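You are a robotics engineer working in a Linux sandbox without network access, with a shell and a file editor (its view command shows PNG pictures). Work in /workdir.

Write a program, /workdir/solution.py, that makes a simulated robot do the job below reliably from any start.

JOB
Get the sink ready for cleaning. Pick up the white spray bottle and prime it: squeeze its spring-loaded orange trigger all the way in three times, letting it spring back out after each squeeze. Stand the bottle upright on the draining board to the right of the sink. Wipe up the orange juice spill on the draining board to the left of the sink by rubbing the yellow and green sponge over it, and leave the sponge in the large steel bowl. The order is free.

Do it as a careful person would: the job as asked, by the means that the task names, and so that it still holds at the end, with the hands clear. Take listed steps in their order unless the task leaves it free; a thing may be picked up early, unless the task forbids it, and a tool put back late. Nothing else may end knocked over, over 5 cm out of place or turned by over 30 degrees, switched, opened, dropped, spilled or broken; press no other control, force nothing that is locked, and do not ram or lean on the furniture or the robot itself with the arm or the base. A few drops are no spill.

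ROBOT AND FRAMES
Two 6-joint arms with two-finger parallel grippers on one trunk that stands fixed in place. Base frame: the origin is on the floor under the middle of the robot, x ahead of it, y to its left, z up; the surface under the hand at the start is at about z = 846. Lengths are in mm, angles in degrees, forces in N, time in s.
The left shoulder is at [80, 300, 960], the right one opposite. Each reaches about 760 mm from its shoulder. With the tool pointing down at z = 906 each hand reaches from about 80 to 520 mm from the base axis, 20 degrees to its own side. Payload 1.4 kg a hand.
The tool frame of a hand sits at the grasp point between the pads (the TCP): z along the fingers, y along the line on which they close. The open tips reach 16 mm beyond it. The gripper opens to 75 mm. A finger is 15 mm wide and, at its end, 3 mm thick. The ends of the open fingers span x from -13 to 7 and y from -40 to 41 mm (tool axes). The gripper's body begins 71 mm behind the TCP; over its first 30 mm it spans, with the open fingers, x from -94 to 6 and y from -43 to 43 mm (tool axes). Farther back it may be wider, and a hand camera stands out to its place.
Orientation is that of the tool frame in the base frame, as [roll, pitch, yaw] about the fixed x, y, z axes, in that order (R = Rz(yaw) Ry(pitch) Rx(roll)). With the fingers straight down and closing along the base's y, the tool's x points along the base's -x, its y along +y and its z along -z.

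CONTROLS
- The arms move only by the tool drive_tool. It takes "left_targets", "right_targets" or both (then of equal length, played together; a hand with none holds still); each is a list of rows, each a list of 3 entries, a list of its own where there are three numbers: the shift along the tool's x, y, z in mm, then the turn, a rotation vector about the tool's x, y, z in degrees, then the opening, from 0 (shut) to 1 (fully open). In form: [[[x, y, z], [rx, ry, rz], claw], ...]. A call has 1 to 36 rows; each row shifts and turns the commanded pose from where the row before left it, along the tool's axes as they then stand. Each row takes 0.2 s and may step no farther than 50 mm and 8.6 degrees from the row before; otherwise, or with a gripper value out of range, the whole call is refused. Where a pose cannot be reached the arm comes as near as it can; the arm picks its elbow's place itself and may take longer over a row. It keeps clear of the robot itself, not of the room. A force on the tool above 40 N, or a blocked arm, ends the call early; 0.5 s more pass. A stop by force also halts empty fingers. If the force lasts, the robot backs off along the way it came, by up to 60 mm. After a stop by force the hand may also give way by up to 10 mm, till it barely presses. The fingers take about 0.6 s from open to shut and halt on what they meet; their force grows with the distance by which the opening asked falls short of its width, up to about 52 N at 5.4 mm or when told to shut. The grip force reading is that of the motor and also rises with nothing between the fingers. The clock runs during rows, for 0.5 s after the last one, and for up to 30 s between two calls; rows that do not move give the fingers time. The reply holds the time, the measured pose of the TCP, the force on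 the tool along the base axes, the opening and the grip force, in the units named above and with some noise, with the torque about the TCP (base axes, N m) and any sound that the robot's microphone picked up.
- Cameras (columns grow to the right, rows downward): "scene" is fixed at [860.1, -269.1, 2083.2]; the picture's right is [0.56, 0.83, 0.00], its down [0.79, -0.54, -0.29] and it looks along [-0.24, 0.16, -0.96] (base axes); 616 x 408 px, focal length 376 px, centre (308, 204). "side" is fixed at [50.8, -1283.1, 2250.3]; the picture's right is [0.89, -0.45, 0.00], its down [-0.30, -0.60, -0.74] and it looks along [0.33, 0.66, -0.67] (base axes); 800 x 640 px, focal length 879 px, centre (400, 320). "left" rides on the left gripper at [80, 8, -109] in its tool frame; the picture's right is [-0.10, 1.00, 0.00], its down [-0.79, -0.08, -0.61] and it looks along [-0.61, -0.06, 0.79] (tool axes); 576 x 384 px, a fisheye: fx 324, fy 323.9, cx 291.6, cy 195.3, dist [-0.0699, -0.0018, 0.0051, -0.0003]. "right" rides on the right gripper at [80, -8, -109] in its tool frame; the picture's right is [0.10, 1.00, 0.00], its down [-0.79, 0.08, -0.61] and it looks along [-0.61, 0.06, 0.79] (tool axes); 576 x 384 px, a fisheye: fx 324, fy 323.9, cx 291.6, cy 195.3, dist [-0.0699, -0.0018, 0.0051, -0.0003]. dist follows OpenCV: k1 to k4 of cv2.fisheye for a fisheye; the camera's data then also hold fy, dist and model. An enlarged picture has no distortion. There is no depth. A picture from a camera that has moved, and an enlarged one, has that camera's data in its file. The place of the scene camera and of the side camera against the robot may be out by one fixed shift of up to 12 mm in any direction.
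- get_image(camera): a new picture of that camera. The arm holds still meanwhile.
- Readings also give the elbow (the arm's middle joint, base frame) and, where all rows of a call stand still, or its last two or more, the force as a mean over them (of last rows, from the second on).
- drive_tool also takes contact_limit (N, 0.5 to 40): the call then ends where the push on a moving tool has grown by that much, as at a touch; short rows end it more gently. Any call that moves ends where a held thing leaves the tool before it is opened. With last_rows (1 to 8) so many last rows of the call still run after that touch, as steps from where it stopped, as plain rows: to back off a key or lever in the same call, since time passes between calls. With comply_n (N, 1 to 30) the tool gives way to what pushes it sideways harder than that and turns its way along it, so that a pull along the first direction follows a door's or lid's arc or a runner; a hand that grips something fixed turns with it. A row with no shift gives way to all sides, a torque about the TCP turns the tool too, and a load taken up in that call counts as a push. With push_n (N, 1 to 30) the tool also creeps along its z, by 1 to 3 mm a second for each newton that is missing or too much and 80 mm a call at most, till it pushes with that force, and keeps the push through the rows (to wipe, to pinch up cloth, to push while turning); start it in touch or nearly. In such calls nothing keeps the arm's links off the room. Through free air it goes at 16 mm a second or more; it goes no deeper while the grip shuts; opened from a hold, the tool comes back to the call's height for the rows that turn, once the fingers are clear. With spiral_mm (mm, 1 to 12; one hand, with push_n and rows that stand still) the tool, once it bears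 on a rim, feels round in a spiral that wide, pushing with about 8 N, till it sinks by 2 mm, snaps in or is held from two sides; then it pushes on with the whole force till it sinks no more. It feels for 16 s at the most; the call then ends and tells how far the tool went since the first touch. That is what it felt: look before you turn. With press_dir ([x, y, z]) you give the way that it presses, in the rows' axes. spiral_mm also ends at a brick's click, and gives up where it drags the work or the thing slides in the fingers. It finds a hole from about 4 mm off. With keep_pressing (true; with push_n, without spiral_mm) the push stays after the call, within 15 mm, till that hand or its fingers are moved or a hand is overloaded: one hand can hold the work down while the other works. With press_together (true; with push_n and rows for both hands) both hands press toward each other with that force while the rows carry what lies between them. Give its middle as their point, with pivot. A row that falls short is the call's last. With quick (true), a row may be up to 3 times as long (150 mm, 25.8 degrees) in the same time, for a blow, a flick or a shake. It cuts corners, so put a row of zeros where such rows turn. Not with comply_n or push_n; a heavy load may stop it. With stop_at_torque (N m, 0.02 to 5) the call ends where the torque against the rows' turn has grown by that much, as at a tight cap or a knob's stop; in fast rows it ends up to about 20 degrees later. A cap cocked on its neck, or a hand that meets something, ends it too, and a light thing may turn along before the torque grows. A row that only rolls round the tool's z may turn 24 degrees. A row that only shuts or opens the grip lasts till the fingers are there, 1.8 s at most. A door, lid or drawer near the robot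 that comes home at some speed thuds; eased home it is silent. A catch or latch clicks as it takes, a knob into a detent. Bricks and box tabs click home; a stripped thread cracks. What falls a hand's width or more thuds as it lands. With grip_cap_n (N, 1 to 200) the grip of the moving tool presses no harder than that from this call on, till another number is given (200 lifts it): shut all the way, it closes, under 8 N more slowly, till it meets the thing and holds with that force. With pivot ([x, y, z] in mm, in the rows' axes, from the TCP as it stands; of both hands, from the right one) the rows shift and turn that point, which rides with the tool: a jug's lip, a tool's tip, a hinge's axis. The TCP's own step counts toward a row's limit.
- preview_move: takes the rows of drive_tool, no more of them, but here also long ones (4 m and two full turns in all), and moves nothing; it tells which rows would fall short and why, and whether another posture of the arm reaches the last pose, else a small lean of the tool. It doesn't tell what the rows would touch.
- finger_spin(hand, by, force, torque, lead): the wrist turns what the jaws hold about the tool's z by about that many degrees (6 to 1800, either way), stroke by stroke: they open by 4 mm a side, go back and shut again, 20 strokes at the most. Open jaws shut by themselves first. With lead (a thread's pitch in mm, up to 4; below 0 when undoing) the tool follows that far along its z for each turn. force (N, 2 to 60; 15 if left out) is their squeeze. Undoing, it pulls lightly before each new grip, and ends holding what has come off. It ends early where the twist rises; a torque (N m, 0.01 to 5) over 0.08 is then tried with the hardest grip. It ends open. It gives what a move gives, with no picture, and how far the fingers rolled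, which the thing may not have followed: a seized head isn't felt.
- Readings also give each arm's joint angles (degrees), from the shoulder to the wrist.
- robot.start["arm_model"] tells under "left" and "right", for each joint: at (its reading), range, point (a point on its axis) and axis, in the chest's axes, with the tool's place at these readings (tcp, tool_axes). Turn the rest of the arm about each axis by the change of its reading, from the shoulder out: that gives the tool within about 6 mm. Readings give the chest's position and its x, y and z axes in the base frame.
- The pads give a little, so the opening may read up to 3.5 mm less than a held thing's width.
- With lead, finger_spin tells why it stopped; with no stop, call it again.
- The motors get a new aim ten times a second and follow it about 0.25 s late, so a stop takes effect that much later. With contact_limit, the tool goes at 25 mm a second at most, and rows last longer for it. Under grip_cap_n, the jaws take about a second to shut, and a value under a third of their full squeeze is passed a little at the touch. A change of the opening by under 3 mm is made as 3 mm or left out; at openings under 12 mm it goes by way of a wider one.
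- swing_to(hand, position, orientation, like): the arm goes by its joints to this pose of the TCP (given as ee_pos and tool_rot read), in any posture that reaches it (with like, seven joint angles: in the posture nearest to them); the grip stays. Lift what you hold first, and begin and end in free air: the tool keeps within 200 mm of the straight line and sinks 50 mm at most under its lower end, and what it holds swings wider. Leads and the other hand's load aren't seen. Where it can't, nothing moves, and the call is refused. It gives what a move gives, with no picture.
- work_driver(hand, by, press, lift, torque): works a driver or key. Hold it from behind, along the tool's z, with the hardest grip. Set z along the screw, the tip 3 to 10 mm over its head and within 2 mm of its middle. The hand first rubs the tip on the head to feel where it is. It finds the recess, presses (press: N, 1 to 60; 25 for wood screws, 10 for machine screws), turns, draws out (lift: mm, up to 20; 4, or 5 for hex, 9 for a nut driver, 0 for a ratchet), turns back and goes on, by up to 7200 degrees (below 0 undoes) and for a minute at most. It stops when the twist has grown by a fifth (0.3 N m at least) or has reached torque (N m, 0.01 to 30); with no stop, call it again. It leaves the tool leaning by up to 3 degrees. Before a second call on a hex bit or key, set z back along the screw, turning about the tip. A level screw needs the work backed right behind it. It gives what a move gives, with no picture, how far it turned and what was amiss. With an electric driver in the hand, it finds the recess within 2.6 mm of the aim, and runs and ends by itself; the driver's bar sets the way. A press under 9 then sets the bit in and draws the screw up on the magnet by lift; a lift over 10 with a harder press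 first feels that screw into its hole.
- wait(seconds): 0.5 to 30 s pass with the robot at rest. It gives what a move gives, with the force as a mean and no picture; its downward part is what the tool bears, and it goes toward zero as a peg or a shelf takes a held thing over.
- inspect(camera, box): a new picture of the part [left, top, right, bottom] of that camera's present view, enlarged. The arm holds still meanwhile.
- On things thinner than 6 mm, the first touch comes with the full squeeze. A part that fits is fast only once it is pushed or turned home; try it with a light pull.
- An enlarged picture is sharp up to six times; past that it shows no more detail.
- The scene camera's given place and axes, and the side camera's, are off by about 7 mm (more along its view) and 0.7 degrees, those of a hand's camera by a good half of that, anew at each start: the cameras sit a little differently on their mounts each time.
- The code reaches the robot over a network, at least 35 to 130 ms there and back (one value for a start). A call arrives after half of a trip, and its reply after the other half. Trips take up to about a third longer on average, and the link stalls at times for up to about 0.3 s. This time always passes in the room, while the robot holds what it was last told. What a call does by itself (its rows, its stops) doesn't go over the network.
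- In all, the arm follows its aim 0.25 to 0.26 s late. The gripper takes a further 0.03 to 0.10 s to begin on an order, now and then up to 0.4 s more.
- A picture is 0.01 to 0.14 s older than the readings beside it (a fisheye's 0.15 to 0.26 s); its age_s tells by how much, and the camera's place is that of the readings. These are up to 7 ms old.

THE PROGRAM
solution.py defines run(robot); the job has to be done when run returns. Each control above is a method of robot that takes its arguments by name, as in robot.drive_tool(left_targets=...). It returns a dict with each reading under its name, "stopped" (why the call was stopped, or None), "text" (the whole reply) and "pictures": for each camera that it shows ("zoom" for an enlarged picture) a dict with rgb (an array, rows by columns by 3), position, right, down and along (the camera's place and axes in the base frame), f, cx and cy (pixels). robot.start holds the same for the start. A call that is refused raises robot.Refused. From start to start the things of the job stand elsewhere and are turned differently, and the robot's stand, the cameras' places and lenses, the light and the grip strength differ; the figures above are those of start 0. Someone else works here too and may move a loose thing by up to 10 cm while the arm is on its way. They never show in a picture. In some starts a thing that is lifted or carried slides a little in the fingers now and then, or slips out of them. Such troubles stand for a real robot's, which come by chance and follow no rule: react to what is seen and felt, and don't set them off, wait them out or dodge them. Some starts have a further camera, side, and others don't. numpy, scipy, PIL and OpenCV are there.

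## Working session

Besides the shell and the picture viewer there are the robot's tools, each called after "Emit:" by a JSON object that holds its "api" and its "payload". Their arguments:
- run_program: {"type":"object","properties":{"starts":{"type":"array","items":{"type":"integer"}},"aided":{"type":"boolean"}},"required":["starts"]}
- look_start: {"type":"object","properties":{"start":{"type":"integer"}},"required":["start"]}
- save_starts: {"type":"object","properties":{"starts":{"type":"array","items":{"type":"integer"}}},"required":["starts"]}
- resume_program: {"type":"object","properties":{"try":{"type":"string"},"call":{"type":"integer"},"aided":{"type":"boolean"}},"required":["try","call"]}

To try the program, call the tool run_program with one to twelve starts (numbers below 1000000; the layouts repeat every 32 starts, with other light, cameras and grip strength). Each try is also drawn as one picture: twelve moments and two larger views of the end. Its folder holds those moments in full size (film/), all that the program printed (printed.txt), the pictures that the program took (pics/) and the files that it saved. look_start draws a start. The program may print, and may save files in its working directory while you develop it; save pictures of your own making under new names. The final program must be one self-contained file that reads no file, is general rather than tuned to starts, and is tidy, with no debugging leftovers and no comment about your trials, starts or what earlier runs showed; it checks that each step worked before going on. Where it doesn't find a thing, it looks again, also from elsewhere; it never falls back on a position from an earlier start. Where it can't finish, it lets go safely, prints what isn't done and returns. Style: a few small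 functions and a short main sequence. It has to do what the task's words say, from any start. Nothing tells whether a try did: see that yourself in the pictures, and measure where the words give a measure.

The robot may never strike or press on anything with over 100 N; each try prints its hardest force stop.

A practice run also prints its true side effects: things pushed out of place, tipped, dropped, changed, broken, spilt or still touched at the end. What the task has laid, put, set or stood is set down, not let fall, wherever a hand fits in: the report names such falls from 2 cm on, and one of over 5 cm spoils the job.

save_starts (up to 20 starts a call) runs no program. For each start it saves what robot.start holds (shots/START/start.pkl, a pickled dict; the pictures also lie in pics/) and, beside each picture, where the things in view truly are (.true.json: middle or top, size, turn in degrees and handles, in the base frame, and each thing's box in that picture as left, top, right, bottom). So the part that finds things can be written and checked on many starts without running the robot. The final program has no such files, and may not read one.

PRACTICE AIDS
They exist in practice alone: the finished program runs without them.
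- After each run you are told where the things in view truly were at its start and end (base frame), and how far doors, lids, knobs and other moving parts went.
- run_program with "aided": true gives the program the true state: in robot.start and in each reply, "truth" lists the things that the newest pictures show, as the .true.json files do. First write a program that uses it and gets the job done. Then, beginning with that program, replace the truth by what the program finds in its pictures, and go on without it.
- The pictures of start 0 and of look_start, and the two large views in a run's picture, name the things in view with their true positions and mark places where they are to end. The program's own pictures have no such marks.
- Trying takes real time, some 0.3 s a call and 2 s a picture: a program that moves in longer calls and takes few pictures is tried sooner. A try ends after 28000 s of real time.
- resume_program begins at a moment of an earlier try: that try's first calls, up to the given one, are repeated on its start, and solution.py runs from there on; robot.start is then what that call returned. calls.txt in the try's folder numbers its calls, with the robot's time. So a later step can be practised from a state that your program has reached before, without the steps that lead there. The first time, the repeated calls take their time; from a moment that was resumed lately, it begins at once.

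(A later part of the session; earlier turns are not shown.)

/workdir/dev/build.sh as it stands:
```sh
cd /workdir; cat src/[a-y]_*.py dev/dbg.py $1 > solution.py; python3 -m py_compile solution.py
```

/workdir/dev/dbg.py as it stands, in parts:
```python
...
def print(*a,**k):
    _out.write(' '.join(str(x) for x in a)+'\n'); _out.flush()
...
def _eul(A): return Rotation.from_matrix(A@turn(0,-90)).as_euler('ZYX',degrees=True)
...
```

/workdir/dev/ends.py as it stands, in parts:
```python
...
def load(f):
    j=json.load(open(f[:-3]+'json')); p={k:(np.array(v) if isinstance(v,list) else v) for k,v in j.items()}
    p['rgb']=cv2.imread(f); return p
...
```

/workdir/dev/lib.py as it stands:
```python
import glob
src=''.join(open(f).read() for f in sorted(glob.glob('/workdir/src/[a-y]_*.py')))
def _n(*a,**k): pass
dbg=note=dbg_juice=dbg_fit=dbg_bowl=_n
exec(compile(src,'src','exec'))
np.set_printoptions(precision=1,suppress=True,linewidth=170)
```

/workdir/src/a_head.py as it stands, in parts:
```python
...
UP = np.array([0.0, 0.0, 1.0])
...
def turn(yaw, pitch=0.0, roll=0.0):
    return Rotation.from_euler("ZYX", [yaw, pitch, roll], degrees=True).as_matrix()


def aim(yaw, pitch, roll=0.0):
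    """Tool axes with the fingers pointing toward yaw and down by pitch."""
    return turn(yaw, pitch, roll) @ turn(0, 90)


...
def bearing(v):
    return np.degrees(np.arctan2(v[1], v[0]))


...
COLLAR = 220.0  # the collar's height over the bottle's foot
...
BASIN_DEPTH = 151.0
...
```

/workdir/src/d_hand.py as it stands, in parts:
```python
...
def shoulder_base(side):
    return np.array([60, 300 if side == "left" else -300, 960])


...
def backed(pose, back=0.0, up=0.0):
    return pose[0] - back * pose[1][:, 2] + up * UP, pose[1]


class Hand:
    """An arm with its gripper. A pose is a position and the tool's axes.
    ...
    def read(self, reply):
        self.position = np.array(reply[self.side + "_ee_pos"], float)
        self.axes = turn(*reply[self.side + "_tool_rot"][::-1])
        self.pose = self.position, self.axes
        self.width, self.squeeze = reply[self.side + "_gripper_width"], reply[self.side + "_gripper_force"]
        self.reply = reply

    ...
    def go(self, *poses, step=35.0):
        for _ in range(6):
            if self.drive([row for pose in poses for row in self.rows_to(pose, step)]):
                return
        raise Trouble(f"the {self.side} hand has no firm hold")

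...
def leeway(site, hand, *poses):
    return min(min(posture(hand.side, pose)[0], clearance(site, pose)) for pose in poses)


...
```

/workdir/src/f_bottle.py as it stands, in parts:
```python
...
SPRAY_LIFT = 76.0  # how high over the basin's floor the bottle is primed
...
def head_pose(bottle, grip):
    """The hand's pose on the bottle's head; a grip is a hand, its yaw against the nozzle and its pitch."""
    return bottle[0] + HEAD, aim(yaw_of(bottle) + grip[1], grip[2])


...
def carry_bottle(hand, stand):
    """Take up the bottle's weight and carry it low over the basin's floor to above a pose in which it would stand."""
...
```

```bash
cd /workdir && python3 - <<'P'
import json
for t in json.load(open('shots/0/pics/000_scene.true.json')) if __import__('os').path.exists('shots/0/pics/000_scene.true.json') else []:
    if 'board' in str(t): print(t)
P
ls shots/0 shots/0/pics | head -20; grep -h -o '"name": "right draining board[^}]*}' -r shots/0 | head -1; cat > dev/t_clear.py <<'P'
exec(open('/workdir/dev/lib.py').read())
for sink in ([594,-60,846],[620,-40,846],[605,0,846],[610,50,846],[616,98,846],[660,0,846],[674,52,846],[665,100,846]):
    site=SimpleNamespace(sink=np.array(sink,float),right=SimpleNamespace(side='right'),left=SimpleNamespace(side='left'))
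    site.bowl=site.sink+[50,400,145]
    out=[]
    for pitch in (30,35,40,45):
        st=((-115,-105,SPRAY_LIFT-BASIN_DEPTH,36),(-120,-110,40,28),(-80,-380,40,0),(-110,-380,40,0),(-130,-380,40,0))
        out.append((pitch,*[int(leeway(site,site.right,head_pose((site.sink+[x,y,COLLAR+z],turn(yaw)),(site.right,0,pitch)))) for x,y,z,yaw in st]))
    print(sink,*out)
P
python3 dev/t_clear.py
```

```text
shots/0:
pics
start.pkl

shots/0/pics:
000_left.json
000_left.png
000_left.true.json
000_right.json
000_right.png
000_right.true.json
000_scene.json
000_scene.png
000_scene.true.json
000_side.json
000_side.png
000_side.true.json
"name": "right draining board", "top": [655.0, -385.0, 846.0], "size": [250.0, 440.0], "yaw": -90.0}
[594, -60, 846] (30, 50, 53, 50, 51, 50) (35, 55, 44, 41, 41, 41) (40, 57, 35, 30, 32, 33) (45, 52, 26, 14, 22, 23)
[620, -40, 846] (30, 55, 53, 51, 51, 51) (35, 57, 43, 40, 42, 42) (40, 58, 34, 23, 32, 33) (45, 51, 23, 3, 21, 23)
[605, 0, 846] (30, 55, 53, 53, 53, 52) (35, 62, 44, 43, 44, 44) (40, 61, 34, 33, 35, 35) (45, 53, 23, 20, 25, 26)
[610, 50, 846] (30, 61, 53, 53, 54, 53) (35, 68, 43, 44, 45, 45) (40, 61, 29, 34, 36, 36) (45, 52, 8, 22, 26, 27)
[616, 98, 846] (30, 69, 50, 53, 54, 54) (35, 68, 30, 44, 45, 45) (40, 59, 8, 34, 36, 36) (45, 49, -12, 19, 26, 27)
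[660, 0, 846] (30, 59, 51, 47, 52, 52) (35, 60, 34, 26, 41, 43) (40, 57, 12, 5, 25, 32) (45, 48, -7, -15, 4, 17)
[674, 52, 846] (30, 64, 32, 43, 52, 53) (35, 65, 11, 22, 42, 43) (40, 55, -9, 0, 21, 33) (45, 34, -30, -20, 0, 13)
[665, 100, 846] (30, 69, 21, 50, 53, 53) (35, 64, 0, 28, 42, 44) (40, 44, -20, 7, 27, 34) (45, 23, -41, -13, 6, 19)
```

```bash
cd /workdir && cat > dev/x_lift.py <<'P'
def jq(pose):
    position, axes = pose; base, wrist = shoulder_base('right'), position - axes @ [43.6, 0, 166.5]
    plane = turn(bearing(wrist - base)); x, y, z = (plane.T @ axes).T; link = np.arctan2(-z[2], z[0])
    shoulder, carpus = base + 20 * plane[:, 0], wrist - 74 * plane @ [np.cos(link), 0, -np.sin(link)]
    out, _, up = (carpus - shoulder) @ plane; upper, fore, span = 264.0, 252.3, np.hypot(out, up)
    rise = np.arctan2(up, out) + np.arccos(np.clip((upper**2 + span**2 - fore**2) / (2 * upper * span), -1, 1))
    bend = np.pi - np.arccos(np.clip((upper**2 + fore**2 - span**2) / (2 * upper * fore), -1, 1))
    return np.degrees([rise,bend,link+rise-bend])
def run(robot):
    h=Hand(robot,'right'); h.claw=0
    def rep(tag): print('TEST',tag,h.position,_eul(h.axes)[1].round(1),'lag',np.linalg.norm(h.command[0]-h.position).round(1),round(np.degrees(Rotation.from_matrix(h.command[1].T@h.axes).magnitude()),1),'dq',jq(h.command)-jq(h.pose))
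    rep('start'); sp=(np.array([559,-53,1027.]),aim(36,30))
    try:
        carry_bottle(h,backed(sp,0,-SPRAY_LIFT)); rep('carry')
        for up in (-31,-21,-11,0,20,0,-20,-40):
            h.go(backed(sp,0,up),step=20); rep(up)
        for p in (27,24,21,18):
            h.go((sp[0],aim(36,p)),step=20); rep(('pitch',p))
    except Trouble as t: print('TEST',t)
P
sh dev/build.sh dev/x_lift.py
```

```text
(no output)
```

Emit:
{"api": "resume_program", "payload": {"try": "037_start1124", "call": 65}}

```text
start 1124: the program ran to its end; ended at 149 s after 1 calls; force stops 0; side effects: spray is still touched; sponge was laid on the spill, not wiped over it; picture: runs/042_start1124/film.png
truly, at the start (base frame, mm): spray bottle middle [692.0, 110.0, 832.0], turned -159.0 degrees; spray bottle trigger middle [726.0, 123.0, 922.0], turned to -0.0 degrees (shut 0.0, open 20.0); right draining board top [655.0, -335.0, 846.0], turned -90.0 degrees; sponge middle [435.0, 556.0, 863.0]; large steel bowl middle [710.0, 477.0, 919.0], turned 0.0 degrees; black cupboard door middle [371.0, 331.0, 473.0], turned to 0.0 degrees (shut 0.0, open 92.0); white cupboard door middle [371.0, -211.0, 473.0], turned to 0.0 degrees (shut 0.0, open 110.0)
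truly, at the end (base frame, mm): spray bottle middle [541.0, -64.0, 834.0], turned -144.0 degrees; spray bottle trigger middle [574.0, -44.0, 924.0], turned to -0.0 degrees (shut 0.0, open 20.0); right draining board top [655.0, -335.0, 846.0], turned -90.0 degrees; sponge middle [435.0, 556.0, 863.0]; large steel bowl middle [710.0, 477.0, 919.0], turned 0.0 degrees; stop cock middle [253.0, 652.0, 1160.0], turned to 90.0 degrees (shut 0.0, open 90.0)
truly, parts that move: spray bottle trigger turns from 0 (shut) to 20 (open) degrees: -0 at the start, -0 to -0 on the way, -0 at the end; black cupboard door turns from 0 (shut) to 92 (open) degrees: 0 at the start, 0 to 0 on the way, 0 at the end; white cupboard door turns from 0 (shut) to 110 (open) degrees: 0 at the start, 0 to 0 on the way, 0 at the end; stop cock turns from 0 (shut) to 90 (open) degrees: 90 at the start, 90 to 90 on the way, 90 at the end; tap lever turns from 0 (shut) to 90 (open) degrees: 0 at the start, 0 to 0 on the way, 0 at the end
```

```bash
cd /workdir && cp dev/final_036.py solution.py; grep TEST runs/042*/dbg.txt | cut -c1-200
```

```text
TEST start [566.    4.6 952.1] 31.0 lag 0.0 0.0 dq [0. 0. 0.]
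TEST stopped in row 10 (right hand): the arm was blocked
```

```bash
cd /workdir && python3 - <<'P'
s=open('dev/x_lift.py').read(); s=s[:s.index('    try:')]+'''    try:
        p0=h.goal
        for f in (4,6,6.5,7,7.5):
            h.force=f*UP; h.go(p0,step=20); rep(f)
        for up in range(5,80,8):
            h.go(backed(p0,0,up),step=20); rep(('up',up))
        for x in range(20,100,20):
            h.go((p0[0]+[0,-x*.6,70],p0[1]),step=20); rep(('y',x))
        for p in (28,26,24,22,20,18):
            h.go((h.goal[0],aim(36,p)),step=20); rep(('pitch',p))
            h.go(backed(h.goal,0,-10),step=20); rep('down'); h.go(backed(h.goal,0,10),step=20); rep('up')
    except Trouble as t: print('TEST',t)
'''
open('dev/x_lift.py','w').write(s)
P
sh dev/build.sh dev/x_lift.py
```

```text
(no output)
```

Emit:
{"api": "resume_program", "payload": {"try": "037_start1124", "call": 65}}

```text
start 1124: the program ran to its end; ended at 149 s after 3 calls; force stops 0; side effects: spray is still touched; sponge was laid on the spill, not wiped over it; picture: runs/043_start1124/film.png
truly, at the start (base frame, mm): spray bottle middle [692.0, 110.0, 832.0], turned -159.0 degrees; spray bottle trigger middle [726.0, 123.0, 922.0], turned to -0.0 degrees (shut 0.0, open 20.0); right draining board top [655.0, -335.0, 846.0], turned -90.0 degrees; sponge middle [435.0, 556.0, 863.0]; large steel bowl middle [710.0, 477.0, 919.0], turned 0.0 degrees; black cupboard door middle [371.0, 331.0, 473.0], turned to 0.0 degrees (shut 0.0, open 92.0); white cupboard door middle [371.0, -211.0, 473.0], turned to 0.0 degrees (shut 0.0, open 110.0)
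truly, at the end (base frame, mm): spray bottle middle [565.0, -3.0, 832.0], turned -164.0 degrees; spray bottle trigger middle [600.0, 8.0, 922.0], turned to -0.0 degrees (shut 0.0, open 20.0); right draining board top [655.0, -335.0, 846.0], turned -90.0 degrees; sponge middle [435.0, 556.0, 863.0]; large steel bowl middle [710.0, 477.0, 919.0], turned 0.0 degrees; stop cock middle [253.0, 652.0, 1160.0], turned to 90.0 degrees (shut 0.0, open 90.0)
truly, parts that move: spray bottle trigger turns from 0 (shut) to 20 (open) degrees: -0 at the start, -0 to -0 on the way, -0 at the end; black cupboard door turns from 0 (shut) to 92 (open) degrees: 0 at the start, 0 to 0 on the way, 0 at the end; white cupboard door turns from 0 (shut) to 110 (open) degrees: 0 at the start, 0 to 0 on the way, 0 at the end; stop cock turns from 0 (shut) to 90 (open) degrees: 90 at the start, 90 to 90 on the way, 90 at the end
```

```bash
cd /workdir && cp dev/final_036.py solution.py; grep TEST runs/043*/dbg.txt | cut -c1-200
```

```text
TEST start [566.    4.6 952.1] 31.0 lag 0.0 0.0 dq [0. 0. 0.]
TEST 4 [566.8   4.6 954.3] 30.6 lag 38.9 6.5 dq [ 1.5 -1.2 -3.7]
TEST 6 [566.5   6.2 955.2] 30.3 lag 58.7 9.6 dq [ 2.2 -2.  -5.3]
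TEST stopped in row 1 (right hand): the arm was blocked
```

```bash
cd /workdir && cat > dev/x_lift.py <<'P'
def run(robot):
    p=np.radians(17); up=np.array([-np.cos(p),0,-np.sin(p)])
    for s in (25,22,20.5,19,17.5,16,14.5,13,11,9):
        for d in (1,-1):
            r=robot.drive_tool(right_targets=[[(up*d*s).tolist(),[0,0,0],0]]*2)
            print('TEST',s*d,r['time'],r['right_ee_pos'],r['right_tool_rot'][1],r['stopped'])
            if r['stopped']: return
P
sh dev/build.sh dev/x_lift.py
```

```text
(no output)
```

Emit:
{"api": "resume_program", "payload": {"try": "037_start1124", "call": 66}}

```text
start 1124: the program ran to its end; ended at 150 s after 1 calls; force stops 0; side effects: spray is still touched; sponge was laid on the spill, not wiped over it; picture: runs/044_start1124/film.png
truly, at the start (base frame, mm): spray bottle middle [692.0, 110.0, 832.0], turned -159.0 degrees; spray bottle trigger middle [726.0, 123.0, 922.0], turned to -0.0 degrees (shut 0.0, open 20.0); right draining board top [655.0, -335.0, 846.0], turned -90.0 degrees; sponge middle [435.0, 556.0, 863.0]; large steel bowl middle [710.0, 477.0, 919.0], turned 0.0 degrees; black cupboard door middle [371.0, 331.0, 473.0], turned to 0.0 degrees (shut 0.0, open 92.0); white cupboard door middle [371.0, -211.0, 473.0], turned to 0.0 degrees (shut 0.0, open 110.0)
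truly, at the end (base frame, mm): spray bottle middle [537.0, -69.0, 859.0], turned -144.0 degrees; spray bottle trigger middle [575.0, -46.0, 947.0], turned to -0.0 degrees (shut 0.0, open 20.0); right draining board top [655.0, -335.0, 846.0], turned -90.0 degrees; sponge middle [435.0, 556.0, 863.0]; large steel bowl middle [710.0, 477.0, 919.0], turned 0.0 degrees; stop cock middle [253.0, 652.0, 1160.0], turned to 90.0 degrees (shut 0.0, open 90.0)
truly, parts that move: spray bottle trigger turns from 0 (shut) to 20 (open) degrees: -0 at the start, -0 to -0 on the way, -0 at the end; black cupboard door turns from 0 (shut) to 92 (open) degrees: 0 at the start, 0 to 0 on the way, 0 at the end; white cupboard door turns from 0 (shut) to 110 (open) degrees: 0 at the start, 0 to 0 on the way, 0 at the end; stop cock turns from 0 (shut) to 90 (open) degrees: 90 at the start, 90 to 90 on the way, 90 at the end
```

```bash
cd /workdir && cp dev/final_036.py solution.py; grep TEST runs/044*/dbg.txt | cut -c1-130
```

```text
TEST 25 149.8 [550.2, -58.9, 979.0] 51.4 stopped in row 2 (right hand): the arm was blocked; the commanded pose is now the measure
```

```bash
cd /workdir && cat > dev/x_lift.py <<'P'
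def jq(pose):
    position, axes = pose; base, wrist = shoulder_base('right'), position - axes @ [43.6, 0, 166.5]
    plane = turn(bearing(wrist - base)); x, y, z = (plane.T @ axes).T; link = np.arctan2(-z[2], z[0])
    shoulder, carpus = base + 20 * plane[:, 0], wrist - 74 * plane @ [np.cos(link), 0, -np.sin(link)]
    out, _, up = (carpus - shoulder) @ plane; upper, fore, span = 264.0, 252.3, np.hypot(out, up)
    rise = np.arctan2(up, out) + np.arccos(np.clip((upper**2 + span**2 - fore**2) / (2 * upper * span), -1, 1))
    bend = np.pi - np.arccos(np.clip((upper**2 + fore**2 - span**2) / (2 * upper * fore), -1, 1))
    return np.degrees([rise,bend,link+rise-bend])
def run(robot):
    h=Hand(robot,'right'); h.claw=0
    def rep(tag): print('TEST',tag,h.position[2],_eul(h.axes)[1].round(1),'lag',np.linalg.norm(h.command[0]-h.position).round(1),round(np.degrees(Rotation.from_matrix(h.command[1].T@h.axes).magnitude()),1),'dq',jq(h.command)-jq(h.pose))
    try:
        h.force=7.5*UP; P=np.array([575,-20,1020.])
        h.go(h.goal,backed(h.goal,0,50),(P,aim(30,40)),step=20); rep('hang')
        for p in (38,36,34,32,30,28,26,24,22):
            h.go((P,aim(30,p)),step=20); rep(p)
            h.go(backed(h.goal,0,-25),step=20); rep('down'); h.go(backed(h.goal,0,25),step=20); rep('up')
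    except Trouble as t: print('TEST',t)
P
sh dev/build.sh dev/x_lift.py
```

```text
(no output)
```

Emit:
{"api": "resume_program", "payload": {"try": "037_start1124", "call": 65}}

```text
start 1124: the program ran to its end; ended at 150 s after 3 calls; force stops 0; side effects: spray is still touched; sponge was laid on the spill, not wiped over it; picture: runs/045_start1124/film.png
truly, at the start (base frame, mm): spray bottle middle [692.0, 110.0, 832.0], turned -159.0 degrees; spray bottle trigger middle [726.0, 123.0, 922.0], turned to -0.0 degrees (shut 0.0, open 20.0); right draining board top [655.0, -335.0, 846.0], turned -90.0 degrees; sponge middle [435.0, 556.0, 863.0]; large steel bowl middle [710.0, 477.0, 919.0], turned 0.0 degrees; black cupboard door middle [371.0, 331.0, 473.0], turned to 0.0 degrees (shut 0.0, open 92.0); white cupboard door middle [371.0, -211.0, 473.0], turned to 0.0 degrees (shut 0.0, open 110.0)
truly, at the end (base frame, mm): spray bottle middle [542.0, -44.0, 836.0], turned -149.0 degrees; spray bottle trigger middle [585.0, -18.0, 920.0], turned to -0.0 degrees (shut 0.0, open 20.0); right draining board top [655.0, -335.0, 846.0], turned -90.0 degrees; sponge middle [435.0, 556.0, 863.0]; large steel bowl middle [710.0, 477.0, 919.0], turned 0.0 degrees; stop cock middle [253.0, 652.0, 1160.0], turned to 90.0 degrees (shut 0.0, open 90.0)
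truly, parts that move: spray bottle trigger turns from 0 (shut) to 20 (open) degrees: -0 at the start, -0 to -0 on the way, -0 at the end; black cupboard door turns from 0 (shut) to 92 (open) degrees: 0 at the start, 0 to 0 on the way, 0 at the end; white cupboard door turns from 0 (shut) to 110 (open) degrees: 0 at the start, 0 to 0 on the way, 0 at the end; stop cock turns from 0 (shut) to 90 (open) degrees: 90 at the start, 90 to 90 on the way, 90 at the end; tap lever turns from 0 (shut) to 90 (open) degrees: 0 at the start, 0 to 0 on the way, 0 at the end
```

```bash
cd /workdir && cp dev/final_036.py solution.py; grep TEST runs/045*/dbg.txt | cut -c1-130
```

```text
TEST hang 1037.3 37.2 lag 52.8 9.1 dq [ 1.4 -2.7 -5. ]
TEST 38 1020.9 37.2 lag 70.3 11.4 dq [ 3.4 -2.  -6.1]
TEST stopped in row 2 (right hand): the arm was blocked
```

```bash
cd /workdir && python3 - <<'P'
import glob,re,numpy as np
for f in ('015_start4','016_start8','017_start8'):
    print(f); L=[l.rstrip()[:150] for l in open(f'runs/{f}/dbg.txt')]
    i=[k for k,l in enumerate(L) if 'grip_cap_n' in l and 'w2' in l]
    if f!='015_start4': print('\n'.join(l for l in L[:40] if not l.startswith(('lens','sight','plan','survey')))[-2600:])
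P
ls dev/*.py | tr '\n' ' '; tail -32 runs/017_start8/solution.py | cut -c1-200
```

```text
015_start4
016_start8
  r t129.9 n17 p[ 542.5    1.8 1021.4] e[35.9 23.1 -0.6] lag[11.2  7.  91. ] [ -0.  -15.3  -0.7] w23.8 g50.6 f[ 8.   4.8 -3.9]
lift ok
  r t131.1 n3 p[ 542.2    1.8 1020.9] e[35.9 23.2 -0.4] lag[11.5  7.  91.5] [ -0.  -15.4  -0.9] w23.8 g50.8 f[ 4.6  2.6 -6.8]
paused
  r t132.4 n4 p[ 539.4    0.6 1004.1] e[35.8 22.5 -0.5] lag[16.2  9.3 83. ] [  0.1 -14.6  -0.7] w23.8 g51.1 f[ 4.   1.2 -5.3]
down25 ok
  r t133.4 n2 p[ 539.8    0.5 1012.8] e[35.9 23.6 -0.4] lag[13.9  8.3 99.6] [ -0.  -15.8  -0.9] w23.8 g50.9 f[ -1.8  -1.7 -11.5]
up ok
  r t134.1 n1 p[ 540.3    0.8 1016. ] e[35.8 23.4 -0.4] lag[13.1  7.9 99.5] [  0.1 -15.6  -0.8] w23.8 g50.9 f[  0.1  -0.7 -11.6]
small ok
  r t134.9 n1 p[ 540.4    1.2 1015.7] e[35.9 23.3 -0.4] lag[13.5  7.7 93.7] [ -0.  -15.5  -0.8] w23.8 g49.9 f[-2.9 -2.7 -9. ]
small down ok
  r t135.6 n1 p[ 540.4    1.4 1010.2] e[35.8 22.4 -0.5] lag[14.6  8.2 84. ] [  0.1 -14.5  -0.7] w23.8 g50.9 f[ 5.7  3.1 -4.8]
down15 ok
  r t136.9 n3 p[ 542.6    2.6 1024.6] e[35.9 22.7 -0.5] lag[11.1  6.2 87.8] [ -0.  -14.9  -0.8] w23.8 g50.6 f[ 9.9  4.6 -4.6]
updown ok
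  r t137.8 n2 p[ 540.9  -13.4 1020.3] e[36.  23.3 -0.2] lag[13.2  2.  90.7] [ -0.2 -15.3  -1.7] w23.8 g50.8 f[ 5.8  4.7 -7.1]
side ok
  r t138.8 n2 p[ 538.3   -0.4 1029.7] e[35.9 22.2 -0.4] lag[15.4  9.2 82.7] [ -0.  -14.4  -0.8] w23.8 g50.8 f[ -6.3  -5.1 -10.5]
back ok
  r t140.2 n4 p[ 541.     1.4 1080.3] e[36.  22.7 -0.4] lag[ 7.9  4.6 92.2] [ -0.2 -14.9  -0.9] w23.8 g50.4 f[ -6.1  -4.2 -14.2]
up60 ok
  r t142.8 n8 p[ 531.    -4.9 1004. ] e[35.9 27.6 -0.5] lag[0. 0. 0.] [0. 0. 0.] w23.6 g49.5 f[ 1.9  0.8 -3.7]  ['stops so far: 1', 'stopped in row 8 
down60 BLOCKED
  r t143.8 n2 p[ 531.    -5.  1003.8] e[35.9 27.6 -0.5] lag[0.  0.1 0.2] [0. 0. 0.] w23.8 g50.5 f[ 2.8  1.4 -3.4]  ['stops so far: 1']
  r t146.2 n7 p[529.   -6.7 997.6] e[35.9 27.6  0.3] lag[0. 0. 0.] [0. 0. 0.] w23.6 g49.1 f[ 1.8  1.6 -3.8]  ['stops so far: 2', 'stopped in row 7 (ri
again
  r t148.1 n4 p[526.9  -7.5 996.2] e[36.  27.9  0.6] lag[0. 0. 0.] [0. 0. 0.] w23.0 g46.7 f[ 1.4  1.6 -5.4]  ['stops so far: 3', 'stopped in row 4 (ri
small BLOCKED
  r t149.1 n2 p[527.1  -7.6 996. ] e[36.  27.9  0.6] lag[-0.2  0.1  0.2] [0. 0. 0.] w23.8 g50.5 f[ 1.   0.7 -4.7]  ['stops so far: 3']
  r t151.7 n8 p[526.6  -8.1 991.4] e[36.2 28.3  0.7] lag[0. 0. 0.] [0. 0. 0.] w24.0 g51.3 f[ 2.1  0.1 -5.7]  ['stops so far: 4', 'stopped in row 8 (ri
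again
  r t155.2 n12 p[527.4  -7.6 973.5] e[36.2 28.2  0.6] lag[0. 0. 0.] [0. 0. 0.] w23.8 g50.6 f[-0.4 -0.5 -5.1]  ['stops so far: 5', 'stopped in row 12 (
017_start8
  r t129.9 n17 p[ 543.5    3.7 1054.1] e[36.  22.3 -0.6] lag[ 7.8  3.7 88.5] [ -0.1 -14.5  -0.7] w23.8 g50.6 f[ 2.4  1.1 -8.9]
lift ok
   q [31.  20.9  0.  87.6  3.9 85.4 -2.5] [0.14, -0.19, 0.04]
waited [ 541.9    3.9 1053.5]
   q [31.1 20.8  0.  87.7  4.  85.4 -2.4] [0.08, -0.12, 0.01]
  r t152.1 n3 p[ 531.9   -4.  1003.9] e[36.  28.9 -0.5] lag[0. 0. 0.] [0. 0. 0.] w23.8 g50.0 f[ 3.7  0.8 -2.8]  ['stops so far: 1', 'stopped in row 3 
down BLOCKED
   q [31.  22.3  0.  91.9  4.8 85.7 -2.9] [0.15, -0.36, 0.04]
time: 152.1
left_ee_pos: [281.4, 299.4, 1040.4]
left_tool_rot: [-179.8, 31.4, 179.8]
left_ft_force: [-0.8, 0.1, 0.0]
left_ft_torque: [0.02, -0.02, 0.02]
left_gripper_width: 74.8
left_gripper_force: 0.1
left_joint angles: [-0.1, -28.6, 0.0, 114.7, 62.6, 89.6, -0.3]
left_elbow: [-45.8, 300.0, 1192.0]
right_ee_pos: [531.9, -4.0, 1003.9]
right_tool_rot: [-179.1, 61.1, -143.0]
right_ft_force: [3.7, 0.8, -2.8]
right_ft_torque: [0.15, -0.36, 0.04]
right_gripper_width: 23.8
right_gripper_force: 50.0
right_joint angles: [31.0, 22.3, 0.0, 91.9, 4.8, 85.7, -2.9]
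right_elbow: [163.0, -238.1, 1203.9]
right joints allow a turn about the tool's z of: [120.0, -110.0]
chest position: [0.1, 0.1, 960.2]
chest
waited [ 531.8   -4.1 1003.2]
   q [31.  22.3  0.  91.9  4.8 85.7 -2.9] [0.15, -0.27, 0.05]
  r t156.4 n1 p[ 531.8   -4.2 1003.5] e[36.  29.  -0.5] lag[0.1 0.2 0.4] [ 0.  -0.1  0. ] w23.8 g50.7 f[ 0.7 -0.3 -6.2]  ['stops so far: 1']
   q [31.  22.3  0.  91.9  4.8 85.7 -2.9] [0.28, -0.47, 0.02]
  r t157.2 n1 p[ 531.2   -4.7 1003.6] e[35.9 29.2 -0.5] lag[0.7 0.7 0.3] [ 0.1 -0.3  0. ] w23.8 g50.8 f[-2.7 -1.7 -9. ]  ['stops so far: 1']
   q [31.  22.3  0.  91.7  5.3 85.7 -2.9] [0.33, -0.53, 0.03]
  r t157.9 n1 p[ 529.8   -5.7 1004.5] e[36.  30.2 -0.5] lag[ 2.1  1.7 -0.6] [-0.  -1.3 -0. ] w23.8 g50.8 f[ -3.7  -3.  -10.1]  ['stops so far: 1']
   q [31.  22.3  0.  90.7  7.3 85.7 -3. ] [0.31, -0.51, 0.04]
  r t158.7 n1 p[ 528.4   -7.  1006. ] e[36.  31.  -0.4] lag[ 3.5  3.  -2.1] [-0.  -2.1 -0.1] w23.8 g51.0 f[  1.   1. -11.]  ['stops so far: 1']
   q [31.  22.3  0.  89.9  9.  85.8 -3. ] [0.34, -0.56, 0.03]
dev/cam.py dev/cb.py dev/cb2.py dev/data.py dev/dbg.py dev/e1.py dev/e2.py dev/e3.py dev/e4.py dev/e5.py dev/e6.py dev/e7.py dev/e8.py dev/e9.py dev/eb.py dev/ed.py dev/ends.py dev/final_036.py dev/ik2.py dev/ims.py dev/kin.py dev/lib.py dev/lib0.py dev/logm.py dev/mont.py dev/pp.py dev/refine.py dev/sight1.py dev/stiff.py dev/summ.py dev/surv.py dev/surv1.py dev/surv2.py dev/t.py dev/t1.py dev/t_clear.py dev/t_lens.py dev/t_lens2.py dev/t_sink2.py dev/tb.py dev/tb2.py dev/tc.py dev/tc2.py dev/tdrop.py dev/tf.py dev/tk.py dev/tl.py dev/tl2.py dev/tl3.py dev/tl4.py dev/tl5.py dev/tp.py dev/ts.py dev/x_lift.py dev/x_look.py dev/x_pinch.py dev/x_state.py     if tag!='rub': note(tag,im=pic['rgb'][::-1,::-1])
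def dbg_juice(pic,top,juice):
    im=top['rgb'].copy(); im[top['seen']<.99]//=2; im[cv2.morphologyEx(np.uint8(juice),cv2.MORPH_GRADIENT,np.ones((2,2)))>0]=[255,0,255]
    P=top['grid'][juice]; print('juice',len(P)*4,'mm2',*((P.min(0),P.max(0)) if len(P) else ())); note('juice',pic=pic,im=cv2.resize(im[::-1,::-1],None,fx=2,fy=2))
def dbg_bowl(pic,B,s):
    im=pic['rgb'].copy(); im[pic['seen']<.5]//=2; ring=drum((0,203,203),count=60); ring[:,2]+=ring[:,:2]@B[3:]
    for u,v in project(pic,ring+B[:3]): cv2.circle(im,(int(u),int(v)),1,(255,0,255),-1)
    print('bowl',B[:3],B[3:]*57,round(s,2),TRUTH.get('large steel bowl',{}).get('centre')); note('bowl',pic=pic,im=im[::-1,::-1],B=B)
def run(robot):
    R=Hand(robot,'right'); R.claw=0; R.force=BOTTLE_WEIGHT*UP
    P=(np.array([540.,0,1060]),aim(36,22))
    def q(): print('   q',np.array(R.reply['right_joint angles']),R.reply['right_ft_torque'])
    def t(name,*poses,step=20):
        try: R.go(*poses,step=step); print(name,'ok'); q(); return True
        except Trouble as e:
            print(name,'BLOCKED'); q(); print(R.reply['text'][:700])
            R.read(robot.wait(seconds=3)); print('waited',R.position); q()
            for k in range(4):
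                try: R.drive([[(np.array([0,0,6.])@R.command[1]).tolist(),[0,0,0],0]]); q()
                except Trouble: print('blocked again'); q()
            raise SystemError
    try:
        t('lift',R.goal,backed(R.goal,0,35),P)
        R.read(robot.wait(seconds=20)); print('waited',R.position); q()
        for k in (20,40,60): t('down',backed(P,0,-k),step=8)
        t('up',P)
        t('down60 fast',backed(P,0,-60))
        t('up',P)
        t('down60 slow',backed(P,0,-60),step=8)
        t('up',P)
        t('down60 slower',backed(P,0,-60),step=4)
    except SystemError: pass
```

```bash
cd /workdir && cmp solution.py dev/final_036.py && wc -l solution.py && python3 -c "import ast;ast.parse(open('solution.py').read())" && grep -nE "open\(|pickle|truth|imwrite|\.save\(" solution.py; ls | tail -30
```

```text
1098 solution.py
__pycache__
dev
pics
runs
shots
solution.py
src
start0
```

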